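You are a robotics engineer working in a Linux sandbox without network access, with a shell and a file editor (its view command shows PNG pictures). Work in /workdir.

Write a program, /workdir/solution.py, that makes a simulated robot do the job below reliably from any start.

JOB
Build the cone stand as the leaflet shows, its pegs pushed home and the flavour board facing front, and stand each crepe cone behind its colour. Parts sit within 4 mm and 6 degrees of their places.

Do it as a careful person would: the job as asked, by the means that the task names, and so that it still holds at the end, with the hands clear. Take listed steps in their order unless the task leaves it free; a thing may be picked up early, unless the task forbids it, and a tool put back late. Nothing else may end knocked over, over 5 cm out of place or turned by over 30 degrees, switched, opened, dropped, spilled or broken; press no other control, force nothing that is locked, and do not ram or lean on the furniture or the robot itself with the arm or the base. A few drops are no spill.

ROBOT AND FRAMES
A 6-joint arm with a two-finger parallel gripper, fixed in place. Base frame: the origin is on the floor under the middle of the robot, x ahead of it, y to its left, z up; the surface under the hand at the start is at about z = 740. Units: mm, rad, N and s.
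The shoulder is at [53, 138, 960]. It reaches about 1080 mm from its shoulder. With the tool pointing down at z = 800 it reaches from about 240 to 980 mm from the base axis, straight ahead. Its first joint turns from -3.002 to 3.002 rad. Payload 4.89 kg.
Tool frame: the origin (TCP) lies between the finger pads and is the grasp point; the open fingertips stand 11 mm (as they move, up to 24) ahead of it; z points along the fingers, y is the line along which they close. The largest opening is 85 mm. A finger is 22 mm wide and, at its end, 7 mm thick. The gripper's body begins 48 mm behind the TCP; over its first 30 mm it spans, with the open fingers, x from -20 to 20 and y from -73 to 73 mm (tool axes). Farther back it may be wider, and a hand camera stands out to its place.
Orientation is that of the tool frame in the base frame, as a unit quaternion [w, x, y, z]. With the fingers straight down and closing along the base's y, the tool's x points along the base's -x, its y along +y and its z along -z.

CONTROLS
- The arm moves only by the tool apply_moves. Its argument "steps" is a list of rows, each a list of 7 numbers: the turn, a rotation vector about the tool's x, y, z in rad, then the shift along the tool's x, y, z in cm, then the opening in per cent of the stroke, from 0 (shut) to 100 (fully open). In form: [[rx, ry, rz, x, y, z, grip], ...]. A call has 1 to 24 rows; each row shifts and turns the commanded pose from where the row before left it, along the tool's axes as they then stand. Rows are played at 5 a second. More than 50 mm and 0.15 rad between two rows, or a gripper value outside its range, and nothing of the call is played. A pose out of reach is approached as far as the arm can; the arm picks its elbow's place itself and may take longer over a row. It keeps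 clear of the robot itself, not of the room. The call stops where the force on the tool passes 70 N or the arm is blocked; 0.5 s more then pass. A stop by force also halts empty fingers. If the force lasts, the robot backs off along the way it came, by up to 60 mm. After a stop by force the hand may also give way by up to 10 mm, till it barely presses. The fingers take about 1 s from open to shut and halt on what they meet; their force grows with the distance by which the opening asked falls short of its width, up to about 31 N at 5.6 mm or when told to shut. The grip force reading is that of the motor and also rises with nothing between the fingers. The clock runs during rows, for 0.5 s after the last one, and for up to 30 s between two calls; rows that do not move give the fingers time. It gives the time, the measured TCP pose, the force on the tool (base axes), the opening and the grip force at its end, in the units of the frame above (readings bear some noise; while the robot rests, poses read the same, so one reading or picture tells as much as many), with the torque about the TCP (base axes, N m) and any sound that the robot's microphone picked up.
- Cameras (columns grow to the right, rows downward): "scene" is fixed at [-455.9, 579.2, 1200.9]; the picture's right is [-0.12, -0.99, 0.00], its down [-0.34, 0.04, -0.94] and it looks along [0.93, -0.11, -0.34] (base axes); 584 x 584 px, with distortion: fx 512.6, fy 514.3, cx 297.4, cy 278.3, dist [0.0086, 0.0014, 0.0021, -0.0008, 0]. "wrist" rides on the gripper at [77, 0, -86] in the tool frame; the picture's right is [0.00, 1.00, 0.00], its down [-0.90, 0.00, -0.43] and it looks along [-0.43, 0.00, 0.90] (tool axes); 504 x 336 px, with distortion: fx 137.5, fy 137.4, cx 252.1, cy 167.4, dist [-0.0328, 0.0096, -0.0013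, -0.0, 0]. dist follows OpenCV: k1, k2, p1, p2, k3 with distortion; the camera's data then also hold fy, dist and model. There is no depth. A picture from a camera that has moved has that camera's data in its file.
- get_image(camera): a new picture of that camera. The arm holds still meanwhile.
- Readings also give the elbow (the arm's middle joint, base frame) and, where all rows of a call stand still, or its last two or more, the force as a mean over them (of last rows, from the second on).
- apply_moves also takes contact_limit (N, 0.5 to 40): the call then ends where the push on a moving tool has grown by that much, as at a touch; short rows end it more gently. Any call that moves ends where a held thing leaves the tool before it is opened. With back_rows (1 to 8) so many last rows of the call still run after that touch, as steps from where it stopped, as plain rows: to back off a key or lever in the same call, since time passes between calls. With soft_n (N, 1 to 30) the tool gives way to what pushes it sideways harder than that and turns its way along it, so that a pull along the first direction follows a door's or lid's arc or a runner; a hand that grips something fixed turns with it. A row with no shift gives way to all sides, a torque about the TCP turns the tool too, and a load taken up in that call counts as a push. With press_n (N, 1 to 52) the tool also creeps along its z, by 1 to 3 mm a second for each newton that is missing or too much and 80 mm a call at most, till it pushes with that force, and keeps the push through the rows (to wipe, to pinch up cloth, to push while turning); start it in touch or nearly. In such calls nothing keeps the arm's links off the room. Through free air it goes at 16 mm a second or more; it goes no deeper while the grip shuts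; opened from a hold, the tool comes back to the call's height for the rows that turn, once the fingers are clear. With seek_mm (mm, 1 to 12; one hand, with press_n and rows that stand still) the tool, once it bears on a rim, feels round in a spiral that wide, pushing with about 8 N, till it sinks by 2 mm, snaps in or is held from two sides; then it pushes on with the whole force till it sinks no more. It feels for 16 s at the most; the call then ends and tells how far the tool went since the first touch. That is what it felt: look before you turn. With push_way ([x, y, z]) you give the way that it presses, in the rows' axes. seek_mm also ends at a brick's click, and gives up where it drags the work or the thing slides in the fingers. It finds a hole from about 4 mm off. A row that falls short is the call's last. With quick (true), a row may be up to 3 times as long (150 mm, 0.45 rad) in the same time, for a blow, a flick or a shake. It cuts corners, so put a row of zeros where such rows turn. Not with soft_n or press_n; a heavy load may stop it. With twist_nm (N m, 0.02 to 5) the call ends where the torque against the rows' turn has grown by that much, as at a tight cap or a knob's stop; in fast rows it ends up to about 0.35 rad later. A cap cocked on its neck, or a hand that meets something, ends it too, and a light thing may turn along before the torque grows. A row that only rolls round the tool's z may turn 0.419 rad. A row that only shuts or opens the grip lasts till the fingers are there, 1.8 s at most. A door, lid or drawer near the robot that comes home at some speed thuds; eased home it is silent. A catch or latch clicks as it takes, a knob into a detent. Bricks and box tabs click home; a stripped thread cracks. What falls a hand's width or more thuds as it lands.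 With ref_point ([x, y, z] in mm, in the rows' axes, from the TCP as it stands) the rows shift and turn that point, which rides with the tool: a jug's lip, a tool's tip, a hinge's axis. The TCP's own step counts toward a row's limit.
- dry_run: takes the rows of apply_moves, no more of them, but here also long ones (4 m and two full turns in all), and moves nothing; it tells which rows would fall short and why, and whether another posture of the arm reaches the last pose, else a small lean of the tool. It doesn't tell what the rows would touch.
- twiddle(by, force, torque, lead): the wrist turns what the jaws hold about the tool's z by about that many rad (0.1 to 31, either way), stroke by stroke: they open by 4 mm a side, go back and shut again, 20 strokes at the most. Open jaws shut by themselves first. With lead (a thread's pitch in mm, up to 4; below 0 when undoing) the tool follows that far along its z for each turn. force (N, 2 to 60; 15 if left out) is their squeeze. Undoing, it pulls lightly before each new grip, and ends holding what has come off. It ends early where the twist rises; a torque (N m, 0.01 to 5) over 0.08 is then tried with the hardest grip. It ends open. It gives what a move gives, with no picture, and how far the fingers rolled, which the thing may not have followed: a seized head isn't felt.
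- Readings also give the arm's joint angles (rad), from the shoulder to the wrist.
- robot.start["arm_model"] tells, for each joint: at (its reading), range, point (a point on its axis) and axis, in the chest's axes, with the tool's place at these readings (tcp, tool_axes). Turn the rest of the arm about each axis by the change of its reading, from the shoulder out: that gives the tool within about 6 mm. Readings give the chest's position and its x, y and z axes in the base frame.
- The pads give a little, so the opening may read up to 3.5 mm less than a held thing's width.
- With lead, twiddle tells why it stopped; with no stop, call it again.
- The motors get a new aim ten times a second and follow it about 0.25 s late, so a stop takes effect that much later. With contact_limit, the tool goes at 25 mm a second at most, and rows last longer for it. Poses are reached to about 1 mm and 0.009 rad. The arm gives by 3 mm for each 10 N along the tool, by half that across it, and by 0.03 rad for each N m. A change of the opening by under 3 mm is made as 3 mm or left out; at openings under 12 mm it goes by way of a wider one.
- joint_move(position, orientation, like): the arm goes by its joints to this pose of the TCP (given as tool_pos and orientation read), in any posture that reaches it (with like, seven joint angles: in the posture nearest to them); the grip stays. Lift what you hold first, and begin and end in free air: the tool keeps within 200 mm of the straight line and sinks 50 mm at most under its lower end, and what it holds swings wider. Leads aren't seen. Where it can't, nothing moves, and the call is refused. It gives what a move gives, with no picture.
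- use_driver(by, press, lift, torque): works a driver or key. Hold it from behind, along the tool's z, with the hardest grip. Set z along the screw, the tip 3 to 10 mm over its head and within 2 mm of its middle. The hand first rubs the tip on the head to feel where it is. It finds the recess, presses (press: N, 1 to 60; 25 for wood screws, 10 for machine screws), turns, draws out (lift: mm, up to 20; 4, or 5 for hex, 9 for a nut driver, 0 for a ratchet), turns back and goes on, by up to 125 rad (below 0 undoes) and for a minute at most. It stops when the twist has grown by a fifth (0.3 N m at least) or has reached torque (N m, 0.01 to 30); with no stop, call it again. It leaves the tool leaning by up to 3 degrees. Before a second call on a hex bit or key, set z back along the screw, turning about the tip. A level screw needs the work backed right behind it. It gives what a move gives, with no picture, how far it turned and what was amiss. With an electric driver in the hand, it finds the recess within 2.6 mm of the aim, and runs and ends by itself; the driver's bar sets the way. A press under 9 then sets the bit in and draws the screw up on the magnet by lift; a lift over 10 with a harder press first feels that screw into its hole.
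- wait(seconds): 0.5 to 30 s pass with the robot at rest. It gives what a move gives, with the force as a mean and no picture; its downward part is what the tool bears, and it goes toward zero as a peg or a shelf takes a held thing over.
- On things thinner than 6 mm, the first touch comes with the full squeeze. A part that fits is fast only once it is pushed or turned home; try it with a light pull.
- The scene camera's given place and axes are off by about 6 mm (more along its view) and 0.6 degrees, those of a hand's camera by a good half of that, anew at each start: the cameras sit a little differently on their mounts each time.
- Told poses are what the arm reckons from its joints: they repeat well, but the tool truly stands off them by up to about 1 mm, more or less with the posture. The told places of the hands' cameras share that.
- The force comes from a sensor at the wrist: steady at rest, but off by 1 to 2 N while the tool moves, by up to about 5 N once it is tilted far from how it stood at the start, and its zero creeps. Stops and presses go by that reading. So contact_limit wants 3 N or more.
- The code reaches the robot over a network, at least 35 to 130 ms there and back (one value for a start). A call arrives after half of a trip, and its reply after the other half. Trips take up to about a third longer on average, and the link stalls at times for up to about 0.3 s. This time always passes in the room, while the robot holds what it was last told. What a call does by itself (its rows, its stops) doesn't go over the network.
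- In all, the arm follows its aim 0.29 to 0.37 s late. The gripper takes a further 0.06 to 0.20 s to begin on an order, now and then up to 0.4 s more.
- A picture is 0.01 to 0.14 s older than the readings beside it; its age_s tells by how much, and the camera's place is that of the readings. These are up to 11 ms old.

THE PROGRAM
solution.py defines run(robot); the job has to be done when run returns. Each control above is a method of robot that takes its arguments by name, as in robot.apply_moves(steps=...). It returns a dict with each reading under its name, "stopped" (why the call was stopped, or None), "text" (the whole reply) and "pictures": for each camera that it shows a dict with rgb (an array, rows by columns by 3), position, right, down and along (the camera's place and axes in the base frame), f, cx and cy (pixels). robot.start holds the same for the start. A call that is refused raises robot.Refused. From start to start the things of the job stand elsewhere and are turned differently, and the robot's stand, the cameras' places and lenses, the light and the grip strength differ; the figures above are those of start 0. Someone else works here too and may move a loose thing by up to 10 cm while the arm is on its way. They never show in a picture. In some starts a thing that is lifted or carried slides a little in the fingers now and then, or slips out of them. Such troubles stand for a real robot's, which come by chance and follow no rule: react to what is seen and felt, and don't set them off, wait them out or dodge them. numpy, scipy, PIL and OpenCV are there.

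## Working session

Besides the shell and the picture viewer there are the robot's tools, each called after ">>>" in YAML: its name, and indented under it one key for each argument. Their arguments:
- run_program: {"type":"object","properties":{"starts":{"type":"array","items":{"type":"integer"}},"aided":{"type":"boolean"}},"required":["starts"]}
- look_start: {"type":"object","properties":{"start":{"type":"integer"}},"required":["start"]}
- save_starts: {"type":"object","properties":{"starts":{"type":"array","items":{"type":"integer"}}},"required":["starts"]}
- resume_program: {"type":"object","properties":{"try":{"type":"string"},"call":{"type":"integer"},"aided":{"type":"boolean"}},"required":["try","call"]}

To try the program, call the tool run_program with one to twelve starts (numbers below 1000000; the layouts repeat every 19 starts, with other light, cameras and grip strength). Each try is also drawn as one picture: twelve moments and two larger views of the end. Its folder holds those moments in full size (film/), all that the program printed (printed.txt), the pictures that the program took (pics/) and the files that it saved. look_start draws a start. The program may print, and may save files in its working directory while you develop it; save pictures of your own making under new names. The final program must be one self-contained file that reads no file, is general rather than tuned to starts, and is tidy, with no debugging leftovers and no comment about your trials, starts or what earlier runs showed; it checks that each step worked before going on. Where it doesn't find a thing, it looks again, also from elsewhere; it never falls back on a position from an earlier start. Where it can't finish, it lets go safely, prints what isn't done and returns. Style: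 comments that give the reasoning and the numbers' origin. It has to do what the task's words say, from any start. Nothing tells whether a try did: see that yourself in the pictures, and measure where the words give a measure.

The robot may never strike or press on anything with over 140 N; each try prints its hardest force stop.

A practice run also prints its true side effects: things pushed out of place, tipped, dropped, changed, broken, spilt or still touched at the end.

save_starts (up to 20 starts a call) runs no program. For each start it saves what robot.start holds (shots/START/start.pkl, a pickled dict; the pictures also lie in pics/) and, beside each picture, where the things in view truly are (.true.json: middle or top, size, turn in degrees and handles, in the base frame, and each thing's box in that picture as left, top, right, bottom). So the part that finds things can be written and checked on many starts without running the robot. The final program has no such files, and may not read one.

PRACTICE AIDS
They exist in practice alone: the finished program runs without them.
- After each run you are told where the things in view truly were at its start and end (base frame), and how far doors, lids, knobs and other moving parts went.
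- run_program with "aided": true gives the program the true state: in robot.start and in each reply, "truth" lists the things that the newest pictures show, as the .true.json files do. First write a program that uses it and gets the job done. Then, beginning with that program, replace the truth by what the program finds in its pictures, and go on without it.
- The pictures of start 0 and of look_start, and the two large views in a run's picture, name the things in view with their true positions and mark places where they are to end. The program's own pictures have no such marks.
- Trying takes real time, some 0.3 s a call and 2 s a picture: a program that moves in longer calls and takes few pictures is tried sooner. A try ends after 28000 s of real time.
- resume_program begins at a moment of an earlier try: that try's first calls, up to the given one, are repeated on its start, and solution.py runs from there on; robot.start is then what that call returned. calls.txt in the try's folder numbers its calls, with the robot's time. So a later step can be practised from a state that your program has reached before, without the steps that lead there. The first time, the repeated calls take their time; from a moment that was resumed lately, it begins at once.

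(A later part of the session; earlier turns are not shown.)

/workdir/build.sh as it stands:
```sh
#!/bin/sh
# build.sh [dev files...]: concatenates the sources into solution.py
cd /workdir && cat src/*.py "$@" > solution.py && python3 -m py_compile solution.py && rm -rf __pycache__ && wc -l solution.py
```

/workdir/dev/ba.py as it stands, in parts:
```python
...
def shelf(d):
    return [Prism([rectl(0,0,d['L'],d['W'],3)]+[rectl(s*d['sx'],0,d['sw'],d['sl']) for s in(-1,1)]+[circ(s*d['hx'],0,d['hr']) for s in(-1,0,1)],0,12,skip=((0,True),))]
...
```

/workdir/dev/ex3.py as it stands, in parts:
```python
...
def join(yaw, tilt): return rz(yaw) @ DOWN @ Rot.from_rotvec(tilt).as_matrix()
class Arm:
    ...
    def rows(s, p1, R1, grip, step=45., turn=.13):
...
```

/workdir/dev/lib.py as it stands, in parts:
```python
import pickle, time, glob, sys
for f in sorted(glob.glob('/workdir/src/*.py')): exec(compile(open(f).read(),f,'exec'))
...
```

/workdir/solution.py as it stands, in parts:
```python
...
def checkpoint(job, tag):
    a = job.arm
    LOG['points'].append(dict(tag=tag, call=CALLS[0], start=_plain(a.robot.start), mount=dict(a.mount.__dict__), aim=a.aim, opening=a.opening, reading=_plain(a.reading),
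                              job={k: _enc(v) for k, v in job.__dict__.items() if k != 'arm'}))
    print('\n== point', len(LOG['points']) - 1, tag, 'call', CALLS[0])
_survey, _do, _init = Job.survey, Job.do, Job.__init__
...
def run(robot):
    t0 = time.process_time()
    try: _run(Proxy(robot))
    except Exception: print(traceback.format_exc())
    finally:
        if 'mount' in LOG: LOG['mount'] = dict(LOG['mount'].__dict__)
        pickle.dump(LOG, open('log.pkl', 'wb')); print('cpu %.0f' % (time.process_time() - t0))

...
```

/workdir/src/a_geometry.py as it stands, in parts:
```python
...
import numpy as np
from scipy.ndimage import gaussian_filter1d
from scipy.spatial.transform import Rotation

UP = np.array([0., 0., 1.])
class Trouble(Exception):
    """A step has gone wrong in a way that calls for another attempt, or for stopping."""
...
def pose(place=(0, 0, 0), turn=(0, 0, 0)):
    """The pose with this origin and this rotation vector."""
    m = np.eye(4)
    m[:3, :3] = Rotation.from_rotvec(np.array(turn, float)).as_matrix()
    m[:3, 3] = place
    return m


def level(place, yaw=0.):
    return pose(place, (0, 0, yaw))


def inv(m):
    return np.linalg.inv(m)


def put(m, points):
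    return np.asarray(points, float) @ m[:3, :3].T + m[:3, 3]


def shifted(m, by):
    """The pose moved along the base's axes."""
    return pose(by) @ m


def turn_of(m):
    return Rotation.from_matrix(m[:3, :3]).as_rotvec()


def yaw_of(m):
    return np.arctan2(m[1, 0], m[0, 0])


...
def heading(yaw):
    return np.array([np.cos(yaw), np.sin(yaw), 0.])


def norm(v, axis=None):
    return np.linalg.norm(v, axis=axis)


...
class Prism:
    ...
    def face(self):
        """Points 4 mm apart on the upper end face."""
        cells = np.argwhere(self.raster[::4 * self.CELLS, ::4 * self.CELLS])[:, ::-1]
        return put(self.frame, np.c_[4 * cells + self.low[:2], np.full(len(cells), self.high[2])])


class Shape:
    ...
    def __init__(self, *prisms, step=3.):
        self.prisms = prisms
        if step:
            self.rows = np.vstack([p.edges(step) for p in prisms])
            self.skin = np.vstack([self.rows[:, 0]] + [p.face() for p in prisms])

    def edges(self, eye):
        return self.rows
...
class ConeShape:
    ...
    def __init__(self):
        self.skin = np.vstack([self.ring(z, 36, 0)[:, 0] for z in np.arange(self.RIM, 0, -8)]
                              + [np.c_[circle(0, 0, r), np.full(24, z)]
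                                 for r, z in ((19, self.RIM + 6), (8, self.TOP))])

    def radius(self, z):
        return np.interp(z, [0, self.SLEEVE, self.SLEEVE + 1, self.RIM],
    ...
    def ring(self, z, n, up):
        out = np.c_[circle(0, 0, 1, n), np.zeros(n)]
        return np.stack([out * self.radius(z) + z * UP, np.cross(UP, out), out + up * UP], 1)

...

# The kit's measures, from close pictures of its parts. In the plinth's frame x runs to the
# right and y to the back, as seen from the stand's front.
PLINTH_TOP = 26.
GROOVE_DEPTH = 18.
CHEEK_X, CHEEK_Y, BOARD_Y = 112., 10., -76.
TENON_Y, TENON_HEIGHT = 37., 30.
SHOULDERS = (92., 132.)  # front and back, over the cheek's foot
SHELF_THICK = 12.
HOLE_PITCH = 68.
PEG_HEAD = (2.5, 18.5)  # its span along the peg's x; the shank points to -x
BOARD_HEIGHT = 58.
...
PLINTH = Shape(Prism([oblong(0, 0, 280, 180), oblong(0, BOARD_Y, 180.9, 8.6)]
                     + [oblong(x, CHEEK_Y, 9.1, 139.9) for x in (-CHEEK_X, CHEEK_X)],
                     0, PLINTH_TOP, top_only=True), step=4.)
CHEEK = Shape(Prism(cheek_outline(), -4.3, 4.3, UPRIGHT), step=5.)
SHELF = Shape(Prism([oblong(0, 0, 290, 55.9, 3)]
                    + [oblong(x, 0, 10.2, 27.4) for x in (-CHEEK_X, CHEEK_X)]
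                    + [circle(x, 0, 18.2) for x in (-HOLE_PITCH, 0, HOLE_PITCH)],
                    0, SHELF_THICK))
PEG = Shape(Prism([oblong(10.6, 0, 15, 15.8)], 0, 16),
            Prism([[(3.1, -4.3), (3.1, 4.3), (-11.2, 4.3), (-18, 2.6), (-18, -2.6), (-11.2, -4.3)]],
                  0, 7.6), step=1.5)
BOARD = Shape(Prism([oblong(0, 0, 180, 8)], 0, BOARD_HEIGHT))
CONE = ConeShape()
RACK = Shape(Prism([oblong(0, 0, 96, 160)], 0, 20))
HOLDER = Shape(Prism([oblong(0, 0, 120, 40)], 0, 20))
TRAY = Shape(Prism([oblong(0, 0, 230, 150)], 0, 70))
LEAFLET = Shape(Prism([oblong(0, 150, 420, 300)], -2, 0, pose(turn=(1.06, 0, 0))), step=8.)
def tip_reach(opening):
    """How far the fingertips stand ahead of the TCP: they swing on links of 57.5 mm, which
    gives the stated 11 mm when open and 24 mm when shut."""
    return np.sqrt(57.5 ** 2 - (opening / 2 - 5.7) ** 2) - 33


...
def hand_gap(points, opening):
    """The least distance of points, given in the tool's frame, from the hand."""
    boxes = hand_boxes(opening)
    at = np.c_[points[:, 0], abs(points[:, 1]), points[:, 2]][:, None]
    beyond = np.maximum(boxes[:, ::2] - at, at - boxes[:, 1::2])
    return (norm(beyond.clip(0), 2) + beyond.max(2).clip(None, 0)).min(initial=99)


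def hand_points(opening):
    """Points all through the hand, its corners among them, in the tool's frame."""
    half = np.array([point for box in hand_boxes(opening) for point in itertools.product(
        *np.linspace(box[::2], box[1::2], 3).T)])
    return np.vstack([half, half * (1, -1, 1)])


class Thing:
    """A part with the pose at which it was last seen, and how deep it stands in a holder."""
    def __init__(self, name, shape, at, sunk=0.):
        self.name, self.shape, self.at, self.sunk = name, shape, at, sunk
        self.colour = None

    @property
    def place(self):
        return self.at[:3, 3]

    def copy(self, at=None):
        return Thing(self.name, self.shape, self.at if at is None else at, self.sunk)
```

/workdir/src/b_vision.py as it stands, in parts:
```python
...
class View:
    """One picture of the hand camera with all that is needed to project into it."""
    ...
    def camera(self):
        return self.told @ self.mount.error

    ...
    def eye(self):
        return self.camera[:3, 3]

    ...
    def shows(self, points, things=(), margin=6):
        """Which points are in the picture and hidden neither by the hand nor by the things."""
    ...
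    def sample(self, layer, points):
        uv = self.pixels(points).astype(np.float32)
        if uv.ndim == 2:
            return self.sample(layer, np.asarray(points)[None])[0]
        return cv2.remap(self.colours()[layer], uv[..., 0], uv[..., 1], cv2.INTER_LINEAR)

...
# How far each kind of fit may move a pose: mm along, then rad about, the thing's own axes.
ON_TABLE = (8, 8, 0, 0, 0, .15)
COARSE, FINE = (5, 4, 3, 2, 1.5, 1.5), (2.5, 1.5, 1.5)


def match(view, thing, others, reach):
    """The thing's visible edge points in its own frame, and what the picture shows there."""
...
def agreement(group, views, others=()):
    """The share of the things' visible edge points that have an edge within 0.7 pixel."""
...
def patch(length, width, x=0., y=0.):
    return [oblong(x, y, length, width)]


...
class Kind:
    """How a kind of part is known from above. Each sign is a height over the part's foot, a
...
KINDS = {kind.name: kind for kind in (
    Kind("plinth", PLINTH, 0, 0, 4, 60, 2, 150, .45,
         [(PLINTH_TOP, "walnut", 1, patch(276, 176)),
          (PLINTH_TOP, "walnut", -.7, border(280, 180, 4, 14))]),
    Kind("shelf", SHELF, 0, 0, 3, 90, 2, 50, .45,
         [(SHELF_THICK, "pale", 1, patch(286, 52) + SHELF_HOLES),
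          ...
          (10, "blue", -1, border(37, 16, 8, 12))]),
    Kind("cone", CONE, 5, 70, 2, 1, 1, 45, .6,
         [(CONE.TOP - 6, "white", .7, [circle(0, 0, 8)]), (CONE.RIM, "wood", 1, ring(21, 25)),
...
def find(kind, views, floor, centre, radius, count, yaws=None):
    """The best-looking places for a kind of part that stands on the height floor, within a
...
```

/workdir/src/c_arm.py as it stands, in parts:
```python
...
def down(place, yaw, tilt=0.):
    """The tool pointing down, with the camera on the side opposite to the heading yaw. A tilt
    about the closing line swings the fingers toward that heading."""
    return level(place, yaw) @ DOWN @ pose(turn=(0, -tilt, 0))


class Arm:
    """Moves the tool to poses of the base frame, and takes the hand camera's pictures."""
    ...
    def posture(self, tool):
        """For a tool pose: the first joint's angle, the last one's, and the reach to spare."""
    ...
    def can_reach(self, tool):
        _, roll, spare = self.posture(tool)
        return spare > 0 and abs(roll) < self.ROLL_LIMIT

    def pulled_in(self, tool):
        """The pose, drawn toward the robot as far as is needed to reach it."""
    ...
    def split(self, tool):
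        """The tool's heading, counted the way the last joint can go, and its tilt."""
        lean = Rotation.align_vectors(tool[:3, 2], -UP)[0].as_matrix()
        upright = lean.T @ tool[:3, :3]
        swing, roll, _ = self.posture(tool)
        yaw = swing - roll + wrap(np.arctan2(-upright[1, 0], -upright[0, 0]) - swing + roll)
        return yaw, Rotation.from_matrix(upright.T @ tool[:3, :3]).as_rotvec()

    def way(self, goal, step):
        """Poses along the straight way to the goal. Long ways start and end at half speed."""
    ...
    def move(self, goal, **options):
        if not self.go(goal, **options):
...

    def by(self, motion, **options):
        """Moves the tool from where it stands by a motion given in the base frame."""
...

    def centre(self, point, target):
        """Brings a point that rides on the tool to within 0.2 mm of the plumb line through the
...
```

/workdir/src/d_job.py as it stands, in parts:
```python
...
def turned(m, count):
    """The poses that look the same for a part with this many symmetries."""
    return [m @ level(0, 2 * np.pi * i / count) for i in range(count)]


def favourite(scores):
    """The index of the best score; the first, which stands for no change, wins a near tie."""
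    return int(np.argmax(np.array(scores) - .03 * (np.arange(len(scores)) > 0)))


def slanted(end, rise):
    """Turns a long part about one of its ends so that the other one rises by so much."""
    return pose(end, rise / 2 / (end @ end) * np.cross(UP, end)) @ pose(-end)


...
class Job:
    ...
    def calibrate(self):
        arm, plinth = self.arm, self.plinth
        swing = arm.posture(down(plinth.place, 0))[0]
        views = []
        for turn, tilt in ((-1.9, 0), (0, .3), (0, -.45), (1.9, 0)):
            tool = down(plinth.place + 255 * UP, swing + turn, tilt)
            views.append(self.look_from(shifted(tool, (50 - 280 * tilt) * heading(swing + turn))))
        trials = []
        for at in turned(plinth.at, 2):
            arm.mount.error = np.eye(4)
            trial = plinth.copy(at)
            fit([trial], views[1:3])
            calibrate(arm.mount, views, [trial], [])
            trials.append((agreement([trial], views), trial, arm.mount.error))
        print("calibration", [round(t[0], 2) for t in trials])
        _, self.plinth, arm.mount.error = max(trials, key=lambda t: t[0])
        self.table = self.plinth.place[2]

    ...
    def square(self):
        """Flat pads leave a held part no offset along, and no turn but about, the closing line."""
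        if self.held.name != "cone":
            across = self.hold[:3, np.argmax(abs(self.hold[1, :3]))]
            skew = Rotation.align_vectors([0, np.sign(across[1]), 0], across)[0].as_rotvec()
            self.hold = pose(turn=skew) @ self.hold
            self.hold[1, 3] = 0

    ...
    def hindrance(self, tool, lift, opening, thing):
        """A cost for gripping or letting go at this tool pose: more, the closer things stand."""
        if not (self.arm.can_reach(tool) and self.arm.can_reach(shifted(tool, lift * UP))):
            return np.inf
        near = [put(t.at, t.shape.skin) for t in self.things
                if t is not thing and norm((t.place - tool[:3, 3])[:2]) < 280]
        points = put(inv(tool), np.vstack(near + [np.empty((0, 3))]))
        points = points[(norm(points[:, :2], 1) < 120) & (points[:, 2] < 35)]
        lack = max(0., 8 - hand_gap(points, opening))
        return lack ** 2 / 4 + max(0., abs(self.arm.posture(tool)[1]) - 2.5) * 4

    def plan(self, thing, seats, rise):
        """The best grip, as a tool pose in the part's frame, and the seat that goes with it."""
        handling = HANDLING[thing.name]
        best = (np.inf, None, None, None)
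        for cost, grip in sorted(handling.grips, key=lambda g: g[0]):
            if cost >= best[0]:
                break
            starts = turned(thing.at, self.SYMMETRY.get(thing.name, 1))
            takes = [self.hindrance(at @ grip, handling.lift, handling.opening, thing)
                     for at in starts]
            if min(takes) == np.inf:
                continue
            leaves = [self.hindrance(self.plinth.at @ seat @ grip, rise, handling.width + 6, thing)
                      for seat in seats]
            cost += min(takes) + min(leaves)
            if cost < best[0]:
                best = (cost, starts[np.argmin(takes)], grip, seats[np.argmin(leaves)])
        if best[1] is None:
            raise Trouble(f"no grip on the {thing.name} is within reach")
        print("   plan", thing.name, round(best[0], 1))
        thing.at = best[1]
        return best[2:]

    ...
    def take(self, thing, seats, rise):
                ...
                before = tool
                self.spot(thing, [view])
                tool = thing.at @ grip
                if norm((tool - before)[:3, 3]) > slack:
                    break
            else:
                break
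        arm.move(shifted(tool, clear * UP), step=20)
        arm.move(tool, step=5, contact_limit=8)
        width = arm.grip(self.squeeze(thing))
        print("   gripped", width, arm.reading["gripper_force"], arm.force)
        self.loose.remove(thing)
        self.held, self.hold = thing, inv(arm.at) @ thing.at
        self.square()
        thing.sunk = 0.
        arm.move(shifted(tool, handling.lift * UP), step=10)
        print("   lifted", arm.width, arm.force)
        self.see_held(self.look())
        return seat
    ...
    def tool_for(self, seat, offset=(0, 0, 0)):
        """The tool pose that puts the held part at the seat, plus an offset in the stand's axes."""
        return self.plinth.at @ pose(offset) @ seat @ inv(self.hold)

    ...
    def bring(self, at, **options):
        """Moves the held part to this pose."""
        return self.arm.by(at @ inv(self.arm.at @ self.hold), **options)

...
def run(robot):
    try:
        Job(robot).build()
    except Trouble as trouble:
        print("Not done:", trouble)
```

View /workdir/v/a.png

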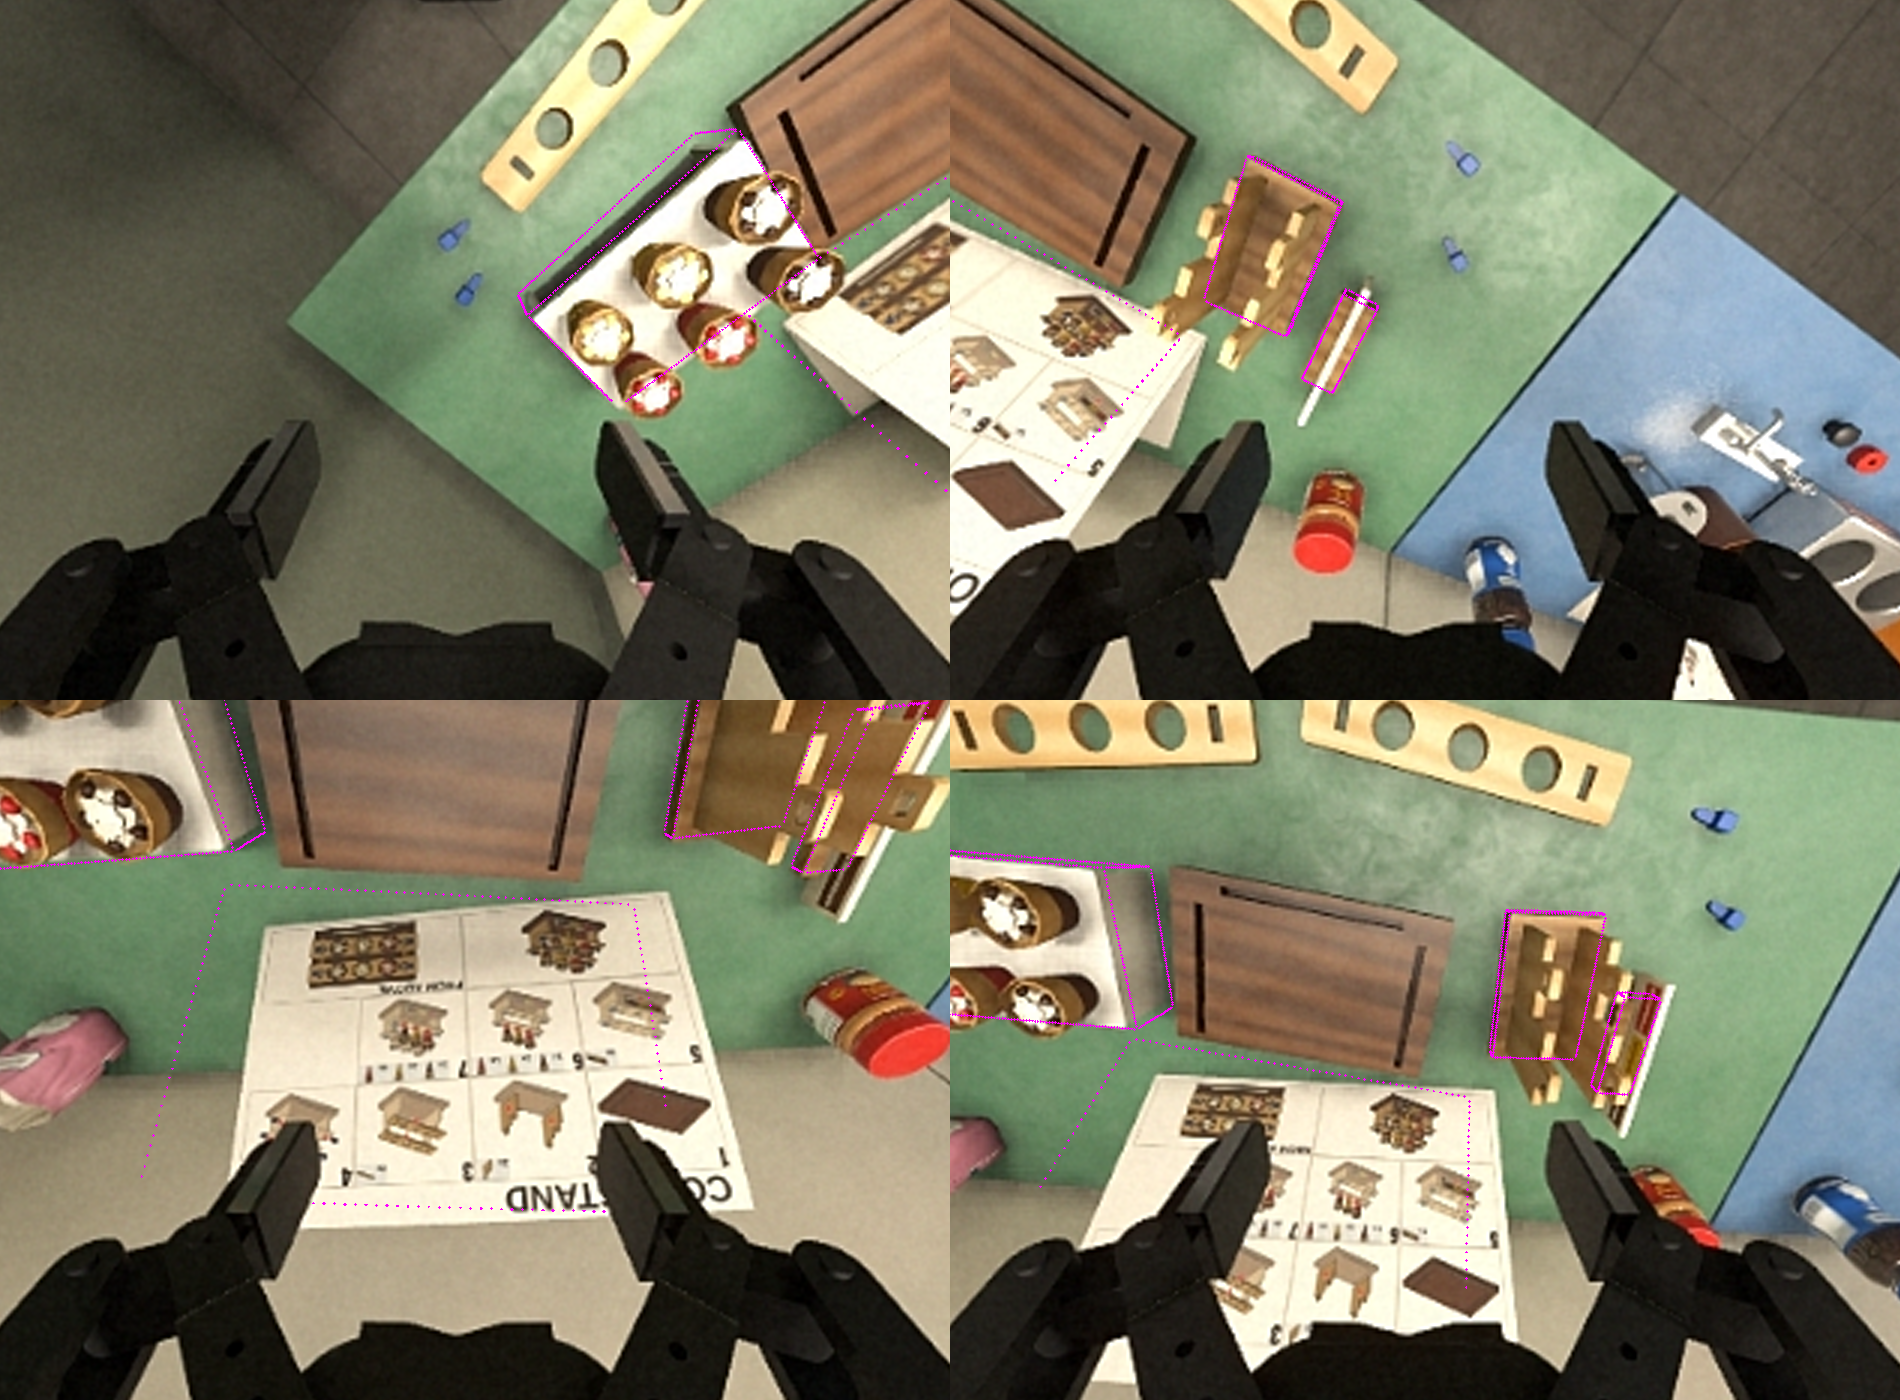

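```bash
cd /workdir; rm src/d_job.py; cat > src/d_scene.py <<'E'


# ------------------------------------------------------------------------------------ scene

PADS = pose((0, 0, 12))  # the point of the tool about which a held part swings
MIDDLE = np.array([480., 400.])  # of the area that the arm reaches on the table
COUNTS = {"shelf": 2, "cheek": 2, "board": 1, "peg": 4, "cone": 6}
SEEN = .55  # right fits agree to 0.65 and more, wrong ones to 0.45 and less


def turned(m, count):
    """The poses that look the same for a part with this many symmetries."""
    return [m @ level(0, 2 * np.pi * i / count) for i in range(count)]


def favourite(scores):
    """The index of the best score; the first, which stands for no change, wins a near tie."""
    return int(np.argmax(np.array(scores) - .03 * (np.arange(len(scores)) > 0)))


def tint(views, points, things):
    """The median colour of the points where the views show them."""
    seen = np.vstack([view.sample("tint", points)[view.shows(points, things)] for view in views])
    return np.median(seen, 0) if len(seen) > 9 else None


def flavours(tints):
    """Shares out red, yellow and brown evenly among the colours: the reddest get red, those
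    with the least blue get yellow, and the darkest brown."""
    names = ["red", "yellow", "brown"] * (len(tints) // 3)
    merit = np.array([[red, -blue, -light / 4] * (len(tints) // 3) for red, blue, light in tints])
    return [names[i] for i in linear_sum_assignment(merit, maximize=True)[1]]


class Scene:
    """What is known of the table, and the looks and moves that keep it up to date."""
    HIGH = 255.  # over the table: the empty hand clears the back row of cones, at 209 mm

    def __init__(self, robot):
        self.arm = Arm(robot)
        self.table = 740.
        self.plinth = None
        self.loose, self.built, self.fixtures = [], [], []
        self.held, self.grip, self.hold = None, None, None  # hold: the part's pose in the tool

    @property
    def things(self):
        return [self.plinth] + self.built + self.loose

    def without(self, thing):
        return [t for t in self.things if t is not thing]

    def obstacles(self, thing=None):
        return np.vstack([put(t.at, t.shape.skin) for t in self.without(thing) + self.fixtures])

    # ---------------------------------------------------------------------------- moving

    def headroom(self, goal):
        """The height at which the tool can cross to the goal. A part is carried no higher than
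        it needs to pass 20 mm clear of everything, so that it hasn't far to fall."""
        if not self.held:
            return self.table + self.HIGH
        points, cell = self.obstacles(), 5
        heights = np.full((600, 600), self.table, np.float32)
        np.maximum.at(heights, tuple((points[:, :2].T / cell + 300).astype(int)), points[:, 2])
        heights = cv2.dilate(heights, np.ones((9, 9)))
        moving = np.vstack([hand_points(self.arm.width), put(self.hold, self.held.shape.skin)])
        needed = []
        for at in self.arm.way(goal, 15):
            points = put(at, moving)
            below = heights[tuple((points[:, :2].T / cell + 300).astype(int))]
            needed.append(at[2, 3] + (below - points[:, 2]).max() + 20)
        return max(needed)

    def travel(self, goal):
        """Rises, crosses over what is in the way, and comes down at the goal."""
        arm = self.arm
        if norm((goal - arm.aim)[:2, 3]) > 15 or norm(turn_of(inv(goal) @ arm.aim)) > .15:
            height = self.headroom(goal)
            for end in (arm.aim, goal):
                if end[2, 3] < height:
                    arm.move(arm.pulled_in(shifted(end, (height - end[2, 3]) * UP)))
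        arm.move(goal, rest=1)

    def look(self):
        view = self.arm.look()
        if self.held:
            self.held.at = view.tool @ self.hold
        return view

    def look_from(self, goal):
        self.travel(self.arm.pulled_in(goal))
        return self.look()

    def look_around(self, place, height, radius):
        """Pictures from four sides of a place, with the camera this high over the table."""
        swing = self.arm.posture(down(place, 0))[0]
        return [self.look_from(down(
            (*(place + (77 - radius) * heading(swing + turn))[:2], self.table + height - 86),
            swing + turn)) for turn in (-2.2, -.75, .75, 2.2)]

    # --------------------------------------------------------------------------- finding

    def overview(self, shift=0.):
        """Pictures of the whole table from high above; a shift gives other points of view."""
        return [self.look_from(down((r - 600 * abs(shift)) * heading(az + shift)
                                    + (self.table + 360) * UP, az + 3 * shift, tilt))
                for az, r, tilt in ((0, 640, 0), (.44, 600, 0), (.87, 600, 0), (1.31, 640, 0),
                                    (1.22, 760, .26), (.73, 720, .26), (.26, 780, .26))]

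    def survey(self):
        """Finds all parts and their holders, and calibrates the camera on the plinth."""
        views = []
        for shift in (0, .2, -.2):
            views += self.overview(shift)
            if not self.plinth:
                self.calibrate(find(KINDS["plinth"], views, self.table, MIDDLE, 620, 2))
            if self.plinth and all([self.discover(name, views) for name in COUNTS]):
                break
        if not self.plinth:
            raise Trouble("the plinth was not found")
        self.fixtures = [t for _, t in find(KINDS["leaflet"], views, self.table, MIDDLE, 620, 1)]
        for name, holder in (("cheek", RACK), ("board", HOLDER), ("cone", TRAY)):
            parts = [t for t in self.loose if t.name == name]
            if parts:
                places = np.array([t.place[:2] for t in parts])
                row = np.linalg.svd(places - places.mean(0))[2][0]
                yaw = np.arctan2(row[1], row[0]) if name == "cone" else yaw_of(parts[0].at)
                self.fixtures.append(Thing("holder", holder,
                                           level((*places.mean(0), self.table), yaw)))

    def calibrate(self, candidates):
        """Looks at the plinth in four postures, which gives the camera's true mount, the
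        table's height, and the side of the plinth that has the board's groove."""
        arm = self.arm
        for _, plinth in candidates:
            swing = arm.posture(down(plinth.place, 0))[0]
            views = [self.look_from(shifted(down(plinth.place + 255 * UP, swing + turn, tilt),
                                            (50 - 280 * tilt) * heading(swing + turn)))
                     for turn, tilt in ((-1.9, 0), (0, .3), (0, -.45), (1.9, 0))]
            # It may have been moved since the overview.
            found = find(KINDS["plinth"], views, self.table, plinth.place, 130, 1)
            trials = []
            for at in turned(found[0][1].at if found else plinth.at, 2):
                arm.mount.error = np.eye(4)
                trial = plinth.copy(at)
                fit([trial], views[1:3])
                calibrate(arm.mount, views, [trial], [])
                trials.append((min(agreement([trial], [view]) for view in views), trial,
                               arm.mount.error))
            trace("calibration", [t[0] for t in trials])
            score, plinth, arm.mount.error = max(trials, key=lambda t: t[0])
            if score > SEEN:
                self.plinth, self.table = plinth, plinth.place[2]
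                return
            arm.mount.error = np.eye(4)

    def is_taken(self, trial, thing=None):
        """Whether another known part of the same kind lies where this one is thought to."""
        return any(other.name == trial.name and norm(other.middle - trial.middle) < 20
                   for other in self.without(thing))

    def discover(self, name, views):
        """Adds parts of this kind that aren't known yet. Tells whether all are known now."""
        def missing():
            return COUNTS[name] - sum(t.name == name for t in self.things)

        if missing():
            found = find(KINDS[name], views, self.table, MIDDLE, 620, COUNTS[name] + 3)
            for looks, thing in found:
                score = fit([thing], views, self.things)
                trace("discover", name, looks, score, thing.place)
                if missing() and score > .4 and not self.is_taken(thing):
                    self.loose.append(thing)
        return not missing()

    def spot(self, thing, views):
        """Measures a loose part anew, and seeks it nearby if it isn't where it was."""
        others = self.without(thing)
        best = thing.copy()
        score = fit([best], views, others, ANY_WAY if thing.fallen else ON_TABLE)
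        for radius in () if thing.fallen else (40, 130):
            for _, trial in find(KINDS[thing.name], views, self.table, thing.place, radius, 3):
                for at in turned(trial.at, 2 if thing.name == "board" else 1):
                    trial = trial.copy(at)
                    agrees = fit([trial], views, others)
                    if agrees > score + .05 and not self.is_taken(trial, thing):
                        best, score = trial, agrees
            if score > SEEN:
                break
        trace("spot", thing.name, score, best.place - thing.place)
        if score > SEEN:
            thing.at = best.at
        return score > SEEN

    def search(self, thing, place):
        """Looks from all sides for a part that has been dropped or moved near this place."""
        views = self.look_around(place, 340, 110)
        self.see_stand(views)
        thing.fallen = False
        thing.at = level((*place[:2], self.table + KINDS[thing.name].foot), yaw_of(thing.at))
        if not self.spot(thing, views):
            self.look_around(place, 340, 40)
            raise SystemError("lost")

    def see_stand(self, views):
        """Measures the stand anew, and seeks it nearby if it has been moved."""
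        frame = [self.plinth] + [t for t in self.built if t.name in ("cheek", "shelf")]
        others = [t for t in self.things if t not in frame] + [self.held] * bool(self.held)

        def attempt(at):
            change = at @ inv(self.plinth.at)
            group = [t.copy(change @ t.at) for t in frame]
            return fit(group, views, others, (8, 8, 1, 0, 0, .1)), group[0].at

        score, at = attempt(self.plinth.at)
        if score < SEEN:
            guesses = [at for _, t in find(KINDS["plinth"], views, self.table, at[:3, 3], 130, 1)
                       for at in turned(t.at, 2)]
            guesses += [at @ level((x, y, 0), yaw) for x in (-15, 0, 15) for y in (-15, 0, 15)
                        for yaw in (-.07, 0, .07)]
            score, at = max([(score, at)] + [attempt(g) for g in guesses], key=lambda a: a[0])
        change = at @ inv(self.plinth.at)
        trace("stand", score, (inv(self.plinth.at) @ at)[:3, 3], turn_of(change)[2])
        if score > SEEN:
            for thing in [self.plinth] + self.built:
                thing.at = change @ thing.at
        return score > SEEN

    def square(self):
        """Flat pads leave a held part no offset along, and no turn but about, the closing line."""
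        across = self.hold[:3, :3] @ self.grip.tool[:3, 1]
        skew = Rotation.align_vectors([0, 1, 0], across)[0].as_rotvec()
        self.hold = PADS @ pose(turn=skew) @ inv(PADS) @ self.hold
        self.hold[1, 3] -= (self.hold @ self.grip.tool @ PADS)[1, 3]

    def see_held(self, view):
        """Measures the part in the fingers. It may have slid down in them, or swung."""
        thing, before = self.held, self.hold
        self.square()
        pads = view.tool @ PADS

        def trial(slid, swung):
            return thing.copy(shifted(pads @ pose(turn=(0, swung, 0)) @ inv(PADS) @ self.hold,
                                      -slid * UP))

        trials = [trial(slid, swung) for slid in (0, 4, 8) for swung in (0, .05, -.05)]
        for _ in range(2):
            scores = [fit([t], [view], self.things, self.grip.play, (3, 2, 1.5, 1.5), pads)
                      for t in trials]
            best = favourite(scores)
            if scores[best] > SEEN:
                break
            wider = [trial(slid, swung) for slid in (0, 5, 10, 15)
                     for swung in np.arange(-1.6, 1.6, .04)]
            wider.sort(key=lambda t: -agreement([t], [view], self.things))
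            trials, kept = [trials[best]] + wider[:8], trials[best]
        else:
            trials[best] = kept
        thing.at = trials[best].at
        self.hold = inv(view.tool) @ thing.at
        d = inv(PADS) @ self.hold @ inv(before) @ PADS  # trace
        trace("held", scores[best], best, d[:3, 3], turn_of(d), (inv(PADS) @ self.hold @ self.grip.tool @ PADS)[:3, 3])
        return scores[best] > SEEN

    # --------------------------------------------------------------------------- colours

    def read_board(self, board, views):
        """Turns the board's pose so that its front is the printed face, and returns the colours
        from left to right. Each patch is about 50 mm wide, between 25 and 53 mm up."""
        for at in turned(board.at, 2):
            patches = [tint(views, put(at, [(x + dx, -4.6, z) for dx in range(-15, 16, 5)
                                            for z in (33, 39, 45)]), self.things)
                       for x in (-58, 0, 58)]
            trace("patches", patches)
            # The blank back is even; on the front, yellow has far less blue than the others.
            if all(p is not None for p in patches) and np.ptp([p[1] for p in patches]) > .2:
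                board.at = at
                return flavours(patches)
        return None

    def read_cones(self, cones, views):
        """The cones' colours, by their sleeves."""
        sleeve = np.vstack([CONE.ring(z, 36, 0)[:, 0] * (1.03, 1.03, 1) for z in (76, 84, 92)])
        tints = [tint(views, put(cone.at, sleeve), self.things) for cone in cones]
        trace("sleeves", *tints)
        return None if any(t is None for t in tints) else flavours(tints)
E
cat > src/e_job.py <<'E'


# ------------------------------------------------------------------------- grips and places

class Grip:
    """A way to hold a part, given by where the shut fingertips stand, the hand's heading and
    its tilt, all in the part's frame, or on the table when the part lies there as stated.
    The play is how far the part may turn out to sit differently in the pads."""

    def __init__(self, cost, width, tips, yaw, tilt=0., lying=np.eye(4), room=14., twist=.002):
        self.cost, self.width, self.opening = cost, width, width + room
        self.tool = inv(lying) @ down(tips, yaw, tilt) @ pose((0, 0, -tip_reach(width)))
        self.play = (4, .4, 4, twist, .04, twist)


BOTH_WAYS = (0., np.pi)
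GRIPS = {
    # Across the back tenon: the cheek can't swing, and the camera sees its whole face.
    "cheek": [Grip(0, 26, (0, TENON_Y, SHOULDERS[1] + 3), yaw, twist=.01) for yaw in BOTH_WAYS],
    "shelf": [Grip(abs(x) / 5, 56, (x, 0, 1.5), yaw) for yaw in BOTH_WAYS for x in (0, -20, 20)],
    # The pads end 1.5 mm behind the head's face.
    "peg": [Grip(0, 16, (PEG_HEAD[0] + 12.5, 0, 2), yaw) for yaw in BOTH_WAYS],
    # By its upper 16 mm only, as the fingers' links have little room in front of the shelf.
    "board": [Grip(abs(x - 25) / 5, 8, (-x * np.cos(yaw), 0, BOARD_HEIGHT - 16), yaw)
              for yaw in BOTH_WAYS for x in (25, 0, 45, -25)],
    # By the rim, so that it hangs upright. Far cones are only reached with a tilted hand.
    "cone": [Grip(abs(tilt) * 12 + (26 - depth) / 3, 50,
                  (depth * np.sin(tilt), 0, CONE.RIM - depth * np.cos(tilt)), 0, tilt,
                  room=11, twist=.05)
             for tilt in np.arange(-4, 5) * .125 for depth in (26, 19, 12)]}
# How far a part rises straight up: out of its holder, and a cone also over the other cones.
LIFTS = {"cheek": 40, "shelf": 30, "peg": 30, "board": 30, "cone": 145}

FOOT = PLINTH_TOP - GROOVE_DEPTH  # the height at which the cheeks and the board stand
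ROW_Y = (CHEEK_Y - TENON_Y, CHEEK_Y + TENON_Y)  # front and back
SHELF_TOP = [FOOT + z + SHELF_THICK for z in SHOULDERS]
CONE_SINKS = 84.  # the cone is as wide as its hole this far over its tip
TENON_FACE = CHEEK_X + 4.5
X, Y = np.eye(3)[:2]


def slanted(end, rise):
    """Turns a long part about one of its ends so that the other one rises by so much."""
    return pose(end, rise / 2 / (end @ end) * np.cross(UP, end)) @ pose(-end)


# -------------------------------------------------------------------------------------- job

class Job(Scene):
    """Takes the parts and puts them in their seats, which are poses in the plinth's frame."""

    def __init__(self, robot):
        super().__init__(robot)
        self.order = None  # the board's colours from left to right

    # -------------------------------------------------------------------------- planning

    def hindrance(self, tool, rise, opening, points):
        """A cost for gripping or letting go at this tool pose: more, the closer things stand."""
        if tool[2, 2] > -.55 or not all(self.arm.can_reach(shifted(tool, z * UP))
                                        for z in (0, rise)):
            return np.inf
        points = put(inv(tool), points[norm(points - tool[:3, 3], 1) < 230])
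        lack = max(0., 7 - hand_gap(points[points[:, 2] < 35], opening))
        return lack ** 2 / 4 + max(0., abs(self.arm.posture(tool)[1]) - 2.5) * 4

    def best_seat(self, seats, grip, tool, points):
        """Of seats that look the same, the one that leaves the hand the most room, and its
        cost. The tool's pose is given in the part's frame."""
        costs = [self.hindrance(self.plinth.at @ seat @ tool, 100, grip.width + 6, points)
                 for seat in seats]
        return min(costs), seats[np.argmin(costs)]

    def plan(self, thing, seats):
        """The best grip that suits both the part's place and one of its seats."""
        points = self.obstacles(thing)
        starts = turned(thing.at, 36 if thing.name == "cone" else 1)
        best = (np.inf, None, None)
        for grip in sorted(GRIPS[thing.name], key=lambda g: g.cost):
            if grip.cost < best[0]:
                costs = [self.hindrance(at @ grip.tool, LIFTS[thing.name], grip.opening, points)
                         for at in starts]
                cost = grip.cost + min(costs)
                if cost < best[0]:
                    cost += self.best_seat(seats, grip, grip.tool, points)[0]
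                if cost < best[0]:
                    best = (cost, starts[np.argmin(costs)], grip)
        trace("plan", thing.name, best[0], best[2] and best[2].cost)
        if best[0] == np.inf:
            raise Trouble(f"no grip on the {thing.name} is within reach")
        thing.at = best[1]
        return best[2]

    # ---------------------------------------------------------------------------- taking

    def approach(self, thing, seats):
        """Comes down over the part in two stages, measuring it at each, till it is seen to stay
        where it is. Returns the grip and the height from which the fingers close in."""
        for _ in range(5):
            grip = self.plan(thing, seats)
            self.arm.opening = grip.opening
            top = put(thing.at, thing.shape.skin)[:, 2].max()
            tool = thing.at @ grip.tool
            clear = top + 8 - put(tool, hand_points(grip.opening))[:, 2].min()
            # Right over the board the camera would see only its edge.
            aside = -40 * thing.at[:3, 1] * (thing.name == "board")
            for height, slack in ((clear + 70, 8), (clear, 3)):
                before = tool
                view = self.look_from(shifted(tool, height * UP + aside))
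                if not self.spot(thing, [view]):
                    self.search(thing, thing.middle)
                    break
                tool = thing.at @ grip.tool
                if norm(put(tool, X * 30) - put(before, X * 30)) > slack:
                    break
            else:
                return grip, clear
        raise Trouble(f"the {thing.name} could not be measured")

    def take(self, thing, seats):
        arm = self.arm
        grip, clear = self.approach(thing, seats)
        tool = thing.at @ grip.tool
        arm.move(shifted(tool, clear * UP), step=20)
        arm.move(tool, step=5, contact_limit=6)
        # A crepe is soft: 3 mm under its width the pads hold it with a few newtons.
        width = arm.grip(grip.width - 3 if thing.name == "cone" else 0)
        trace("gripped", width, arm.reading["gripper_force"], arm.force)
        if abs(width - grip.width) > 2.5:
            raise Trouble(f"the fingers missed the {thing.name}")
        self.loose.remove(thing)
        self.held, self.grip, self.hold = thing, grip, inv(arm.at) @ thing.at
        self.square()
        thing.sunk = 0.
        arm.move(shifted(tool, min(LIFTS[thing.name], 80) * UP), step=10)
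        trace("lifted", arm.width, arm.force)
        self.see_held(self.look())

    # --------------------------------------------------------------------------- placing

    def tool_for(self, seat, offset=(0, 0, 0)):
        """The tool pose that puts the held part at the seat, plus an offset in the stand's axes."""
        return self.plinth.at @ pose(offset) @ seat @ inv(self.hold)

    def miss(self, seat):
        """How far the held part stands from its seat, in the stand's axes."""
        return (inv(self.plinth.at) @ self.arm.at @ self.hold - seat)[:3, 3]

    def hover(self, seat, offset):
        """Brings the held part near its seat, and measures both till neither changes."""
        for extra in (40, 0, 0, 0, 0):
            goal = self.tool_for(seat, offset + extra * UP)
            view = self.look_from(goal)
            self.see_held(view)
            if not self.see_stand([view]):
                self.see_stand(self.look_around(self.plinth.place, 460, 110))
            elif not extra and norm((self.tool_for(seat, offset) - goal)[:3, 3]) < 1.5:
                return
        raise Trouble(f"the {self.held.name} could not be lined up")

    def bring(self, at, **options):
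        """Moves the held part to this pose."""
        return self.arm.by(at @ inv(self.arm.at @ self.hold), **options)

    def poke(self, at, limit=4):
        """Moves the held part slowly to this pose, and tells whether it met nothing."""
        arm = self.arm
        torque, z = arm.torque, arm.at[2, 3]  # trace
        free = self.bring(at, step=1.5, contact_limit=limit)
        trace("poke", free, arm.at[2, 3] - z, arm.force, arm.torque - torque)
        return free

    def near_end(self, end):
        """Of the held part's two ends, the one toward the camera."""
        return max(end, -end, key=lambda e: put(self.hold, e)[0])

    def dip(self, start, end, by):
        """Centres the held part's lower end at its start pose, and lowers it from there."""
        arm = self.arm
        arm.move(shifted(start @ inv(self.hold), 6 * UP), step=10)
        arm.centre(put(self.hold, end), put(start, end))
        trace("centred", put(inv(start) @ arm.at @ self.hold, end) - end, turn_of(inv(start) @ arm.at @ self.hold))
        return self.poke(shifted(arm.at @ self.hold, by))

    def find_groove(self, seat, lean, end, across, aside):
        """Dips one corner of a plate into its groove, 4.5 mm short of the groove's end. The
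        groove is 1.2 mm wider than the plate, so tries 0.8 mm apart can't step over it.
        Returns the pose in which the plate's foot is level with the rim."""
        for i, side in enumerate((0, .8, -.8, 1.6, -1.6, 2.4, -2.4)):
            if i in (0, 1, 3, 5):
                self.hover(seat, (GROOVE_DEPTH + 14) * UP + aside)
            rim = self.plinth.at @ seat @ pose(side * across + GROOVE_DEPTH * UP, lean)
            start = rim @ pose(5 * UP - 4.5 * end / norm(end)) @ slanted(end, 15)
            if self.dip(start, end, -(9.5 if norm(lean) else 12) * rim[:3, 2]):
                return rim
            self.arm.by(pose(12 * UP), step=4)
        raise Trouble(f"the {self.held.name} did not find its groove")

    def set_cheek(self, seat):
        """One corner first, then to that end of the groove, then level and down."""
        rim = self.find_groove(seat, (0, 0, 0), 70 * Y, X, 0)
        self.bring(rim @ pose(.8 * Y - 7 * UP) @ slanted(70 * Y, 13), step=2)
        trace("wall", self.miss(seat), self.arm.force, self.arm.torque)
        self.poke(rim @ pose(1.2 * Y - 8 * UP), 6)
        self.poke(rim @ pose(-(GROOVE_DEPTH + 6) * UP), 8)
        self.expect(seat)

    def set_board(self, seat):
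        """The hand has room in front of the shelf only if it leans 0.2 rad forward. At that lean
        the board goes 4.5 mm into its groove; let go, it slides down the rest by itself."""
        end = self.near_end(90 * X)
        rim = self.find_groove(seat @ pose(-.45 * Y), (.2, 0, 0), end, Y, -20 * Y)
        self.bring(rim @ pose(end / 60 - 4.5 * UP) @ slanted(end, 13), step=2)
        trace("wall", self.miss(seat), self.arm.force, self.arm.torque)
        self.poke(rim @ pose(end / 45 - 4.5 * UP), 6)
        trace("in", self.miss(seat), self.arm.force, self.arm.torque)

    def set_shelf(self, seat):
        """Onto one tenon after the other: the cheeks have play in their grooves, so the first
        one leans along when the second slot is brought over its tenon."""
        end = self.near_end(CHEEK_X * X)
        firsts, seconds = [0, .7, -.7, 1.4, -1.4], [0, .7, -.7, 1.4, -1.4]
        while firsts and seconds:
            self.hover(seat, (TENON_HEIGHT + 14) * UP + 55 * np.sign(seat[1, 3]) * Y)
            top = self.plinth.at @ seat @ pose(TENON_HEIGHT * UP)
            second = top @ pose(seconds[0] * X)
            torque = self.arm.torque
            if not (self.dip(top @ pose((firsts[0], 0, 3)) @ slanted(end, 9), end, -8 * UP)
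                    and self.unstrained(torque)):
                firsts.pop(0)
            elif not all(self.poke(second @ at) and self.unstrained(torque)
                         for at in (pose(-5 * UP) @ slanted(end, 8), pose(-7 * UP))):
                seconds.pop(0)
            else:
                self.poke(top @ pose(-(TENON_HEIGHT + 5) * UP), 8)
                return self.expect(seat)
            self.arm.by(pose(14 * UP), step=4)
        raise Trouble("the shelf did not find its tenons")

    def unstrained(self, torque):
        """A part that is blocked far from the pads turns in them, at about 0.2 N m, before the
        force stops the move."""
        return abs((self.arm.torque - torque) @ self.arm.at[:3, 1]) < .12

    def set_peg(self, seat):
        """Feels for the shelf with the peg, and slides it along the shelf till it binds."""
        arm, out = self.arm, seat[:3, 0]
        self.hover(seat, 26 * out + 12 * UP)
        if self.poke(self.plinth.at @ pose(24 * out - 5 * UP) @ seat, 3):
            raise Trouble("the peg did not meet the shelf")
        height = self.miss(seat)[2] + .7
        trace("height", height)
        start = self.tool_for(seat, 24 * out + height * UP)
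        arm.centre(PADS[:3, 3], put(start, PADS[:3, 3]))
        # The stand begins to slide at about 6 N.
        self.poke(self.plinth.at @ pose(-2 * out + height * UP) @ seat, 4)
        self.proud = self.miss(seat) @ out
        trace("pushed", self.miss(seat), self.proud)
        if self.proud > 17:
            arm.by(pose(self.plinth.at[:3, :3] @ (10 * out + 3 * UP)), step=3)
            raise Trouble("the peg did not enter its hole")

    def press_peg(self, seat):
        """The stand is too light to take the push, so the fingers pinch the peg's head against
        the tenon. They pass over the shank, and follow the middle of what is between them."""
        arm, home = self.arm, PEG_HEAD[1] - PEG_HEAD[0] + 9
        proud = max(self.proud, 0)

        def pinch(proud, yaw):
            tips = ((PEG_HEAD[1] + proud) - (home + proud) / 2, 0, 9.5)
            return self.plinth.at @ seat @ Grip(0, home, tips, yaw).tool

        yaw = min((np.pi / 2, -np.pi / 2), key=lambda yaw: abs(arm.posture(pinch(0, yaw))[1]))
        arm.opening = home + proud + 14
        self.see_stand([self.look_from(shifted(pinch(proud, yaw), 25 * UP))])
        arm.move(shifted(pinch(proud, yaw), 15 * UP), step=10)
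        arm.move(pinch(proud, yaw), step=3, contact_limit=6)
        for left in np.linspace(proud, 0, int(proud / 3.5) + 2):
            arm.opening = home + left
            arm.move(pinch(left, yaw), rest=2)
            trace("pinch", left, arm.width, arm.reading["gripper_force"], arm.force, arm.reading.get("sound"))
        width = arm.grip(0)
        arm.robot.wait(seconds=1)
        trace("pinched", width, arm.grip(0), arm.reading["gripper_force"], arm.force, arm.reading.get("sound"))
        arm.grip(width + 10)
        arm.move(shifted(arm.aim, 30 * UP), step=10)

    def set_cone(self, seat):
        self.hover(seat, (CONE_SINKS + 12) * UP)
        self.arm.move(self.tool_for(seat, 25 * UP), step=8, contact_limit=3)
        view = self.look()
        self.see_held(view)
        self.poke(self.plinth.at @ seat @ pose(-3 * UP), 3)
        self.expect(seat)

    def expect(self, seat):
        trace("after", self.miss(seat), self.arm.force, self.arm.torque)
        if norm(self.miss(seat)) > 4:
            self.arm.by(pose(35 * UP), step=4)
            raise Trouble(f"the {self.held.name} did not go home")

    def let_go(self, seat):
        arm, thing = self.arm, self.held
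        arm.grip(self.grip.width + 6)
        self.held, thing.at = None, self.plinth.at @ seat
        self.built.append(thing)
        arm.move(arm.aim @ pose((0, 0, -45)), step=8)

    def sits(self, thing):
        """Whether the part is seen in its seat."""
        arm = self.arm
        aside = -40 * self.plinth.at[:3, 1] * (thing.name == "board")
        view = self.look_from(shifted(arm.aim, 15 * UP + aside))
        self.see_stand([view])
        trial = thing.copy()
        score = fit([trial], [view], self.without(thing), (3, 3, 3, .03, .03, .03))
        d = inv(thing.at) @ trial.at
        trace("sits", score, trial.middle - thing.middle, turn_of(d))
        return True

    # ----------------------------------------------------------------------------- steps

    def steps(self):
        """The leaflet's steps, as a kind of part and the seats that look the same for it."""
        for x in (CHEEK_X, -CHEEK_X):
            yield "cheek", [level((x, CHEEK_Y, FOOT))]
        for y, top in zip(ROW_Y, SHELF_TOP):
            yield "shelf", turned(level((0, y, top - SHELF_THICK)), 2)
        for (y, top), yaw in itertools.product(zip(ROW_Y, SHELF_TOP), BOTH_WAYS):
            yield "peg", [level((0, y, top), yaw) @ pose((TENON_FACE - PEG_HEAD[0], 0, 0))]
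        yield "board", [level((0, BOARD_Y, FOOT))]
        for row, x in itertools.product((1, 0), (0, -HOLE_PITCH, HOLE_PITCH)):
            yield "cone", turned(level((x, ROW_Y[row], SHELF_TOP[row] - CONE_SINKS)), 36)

    def choose(self, name, seat):
        """The loose part for this seat."""
        parts = [t for t in self.loose if t.name == name]
        if name == "board":
            views = self.look_around(parts[0].place, 300, 130)
            self.spot(parts[0], views)
            self.order = self.read_board(parts[0], views)
            trace("order", self.order)
        if name == "cone":
            if not parts[0].colour:
                views = self.look_around(np.mean([t.place for t in parts], 0), 300, 130)
                for cone in parts:
                    self.spot(cone, views)
                for cone, colour in zip(parts, self.read_cones(parts, views)):
                    cone.colour = colour
                    trace("cone", cone.place, colour)
            parts = [t for t in parts
                     if t.colour == self.order[round(seat[0, 3] / HOLE_PITCH) + 1]]
        return min(parts, key=lambda t: norm(t.place - (self.plinth.at @ seat)[:3, 3]))

    def do(self, name, seats):
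        thing = self.choose(name, seats[0])
        for _ in range(6):
            try:
                if not self.held:
                    self.take(thing, seats)
                _, seat = self.best_seat(seats, self.grip, inv(self.hold), self.obstacles())
                getattr(self, "set_" + name)(seat)
                self.let_go(seat)
                if name == "peg":
                    self.press_peg(seat)
                if self.sits(thing):
                    return
            except Dropped:
                trace("DROPPED", name, self.arm.at[:3, 3])
                self.held = None
                self.loose.append(thing)
                self.search(thing, put(self.arm.at @ self.hold, thing.shape.middle))
            except Trouble as trouble:
                trace("TROUBLE", trouble)
                if not self.held:
                    self.arm.grip(self.arm.width + 10)
        raise Trouble(f"the {name} could not be put in its place")

    def build(self):
        self.survey()
        for name, seats in list(self.steps())[len(self.built):]:
            self.do(name, seats)


def run(robot):
    try:
        Job(robot).build()
    except Trouble as trouble:
        print("Not done:", trouble)
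E
python3 - <<'E'
p='/workdir/src/a_geometry.py'; s=open(p).read()
s=s.replace('from scipy.ndimage import gaussian_filter1d\n','from scipy.ndimage import gaussian_filter1d\nfrom scipy.optimize import linear_sum_assignment\n')
s=s.replace('''            self.skin = np.vstack([self.rows[:, 0]] + [p.face() for p in prisms])
''','''            self.skin = np.vstack([self.rows[:, 0]] + [p.face() for p in prisms])
            self.middle = (self.skin.min(0) + self.skin.max(0)) / 2
''')
s=s.replace('''                                 for r, z in ((19, self.RIM + 6), (8, self.TOP))])
''','''                                 for r, z in ((19, self.RIM + 6), (8, self.TOP))])
        self.middle = self.TOP / 2 * UP
''')
s=s.replace('''        self.colour = None

    @property
    def place(self):
        return self.at[:3, 3]
''','''        self.colour, self.fallen = None, False

    @property
    def place(self):
        return self.at[:3, 3]

    @property
    def middle(self):
        return put(self.at, self.shape.middle)
''')
open(p,'w').write(s)
p='/workdir/src/b_vision.py'; s=open(p).read()
s=s.replace('''ON_TABLE = (8, 8, 0, 0, 0, .15)
COARSE, FINE = (5, 4, 3, 2, 1.5, 1.5), (2.5, 1.5, 1.5)
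''','''ON_TABLE, ANY_WAY = (8, 8, 0, 0, 0, .15), (6, 6, 6, .1, .1, .1)
COARSE = (5, 4, 3, 2, 1.5, 1.5)  # pixels within which edges are sought, round by round
''')
s=s.replace('''    Kind("cone", CONE,''','''    Kind("leaflet", LEAFLET, 0, 0, 8, 60, 1, 200, .3,
         [(z, "white", .33, patch(400, 20, 0, z * .56)) for z in (30, 130, 230)]
         + [(z, "white", -.1, patch(30, 20, x, z * .56)) for z in (30, 230) for x in (-235, 235)]
         + [(0, "white", -.4, patch(400, 20, 0, -18))]),
    Kind("cone", CONE,''')
open(p,'w').write(s)
E
cat > dev/hook.py <<'E'


# ---- development hooks (not part of the final program)
import pickle, time, traceback, base64
np.set_printoptions(suppress=True, precision=2, linewidth=200)
LOG = {'views': [], 'fits': [], 'points': [], 'text': []}
STATE = None; CALLS = [0]; JOB = []; EVENTS = []
def _f(x):
    if isinstance(x, (float, np.floating)): return '%.2f' % x if abs(x) > .1 else '%.3f' % x
    if isinstance(x, np.ndarray): return '[' + ' '.join(('%.1f' if abs(x).max() > .5 else '%.3f') % v for v in x.ravel()) + ']'
    if isinstance(x, list): return '(' + ' '.join(map(_f, x)) + ')'
    return str(x)
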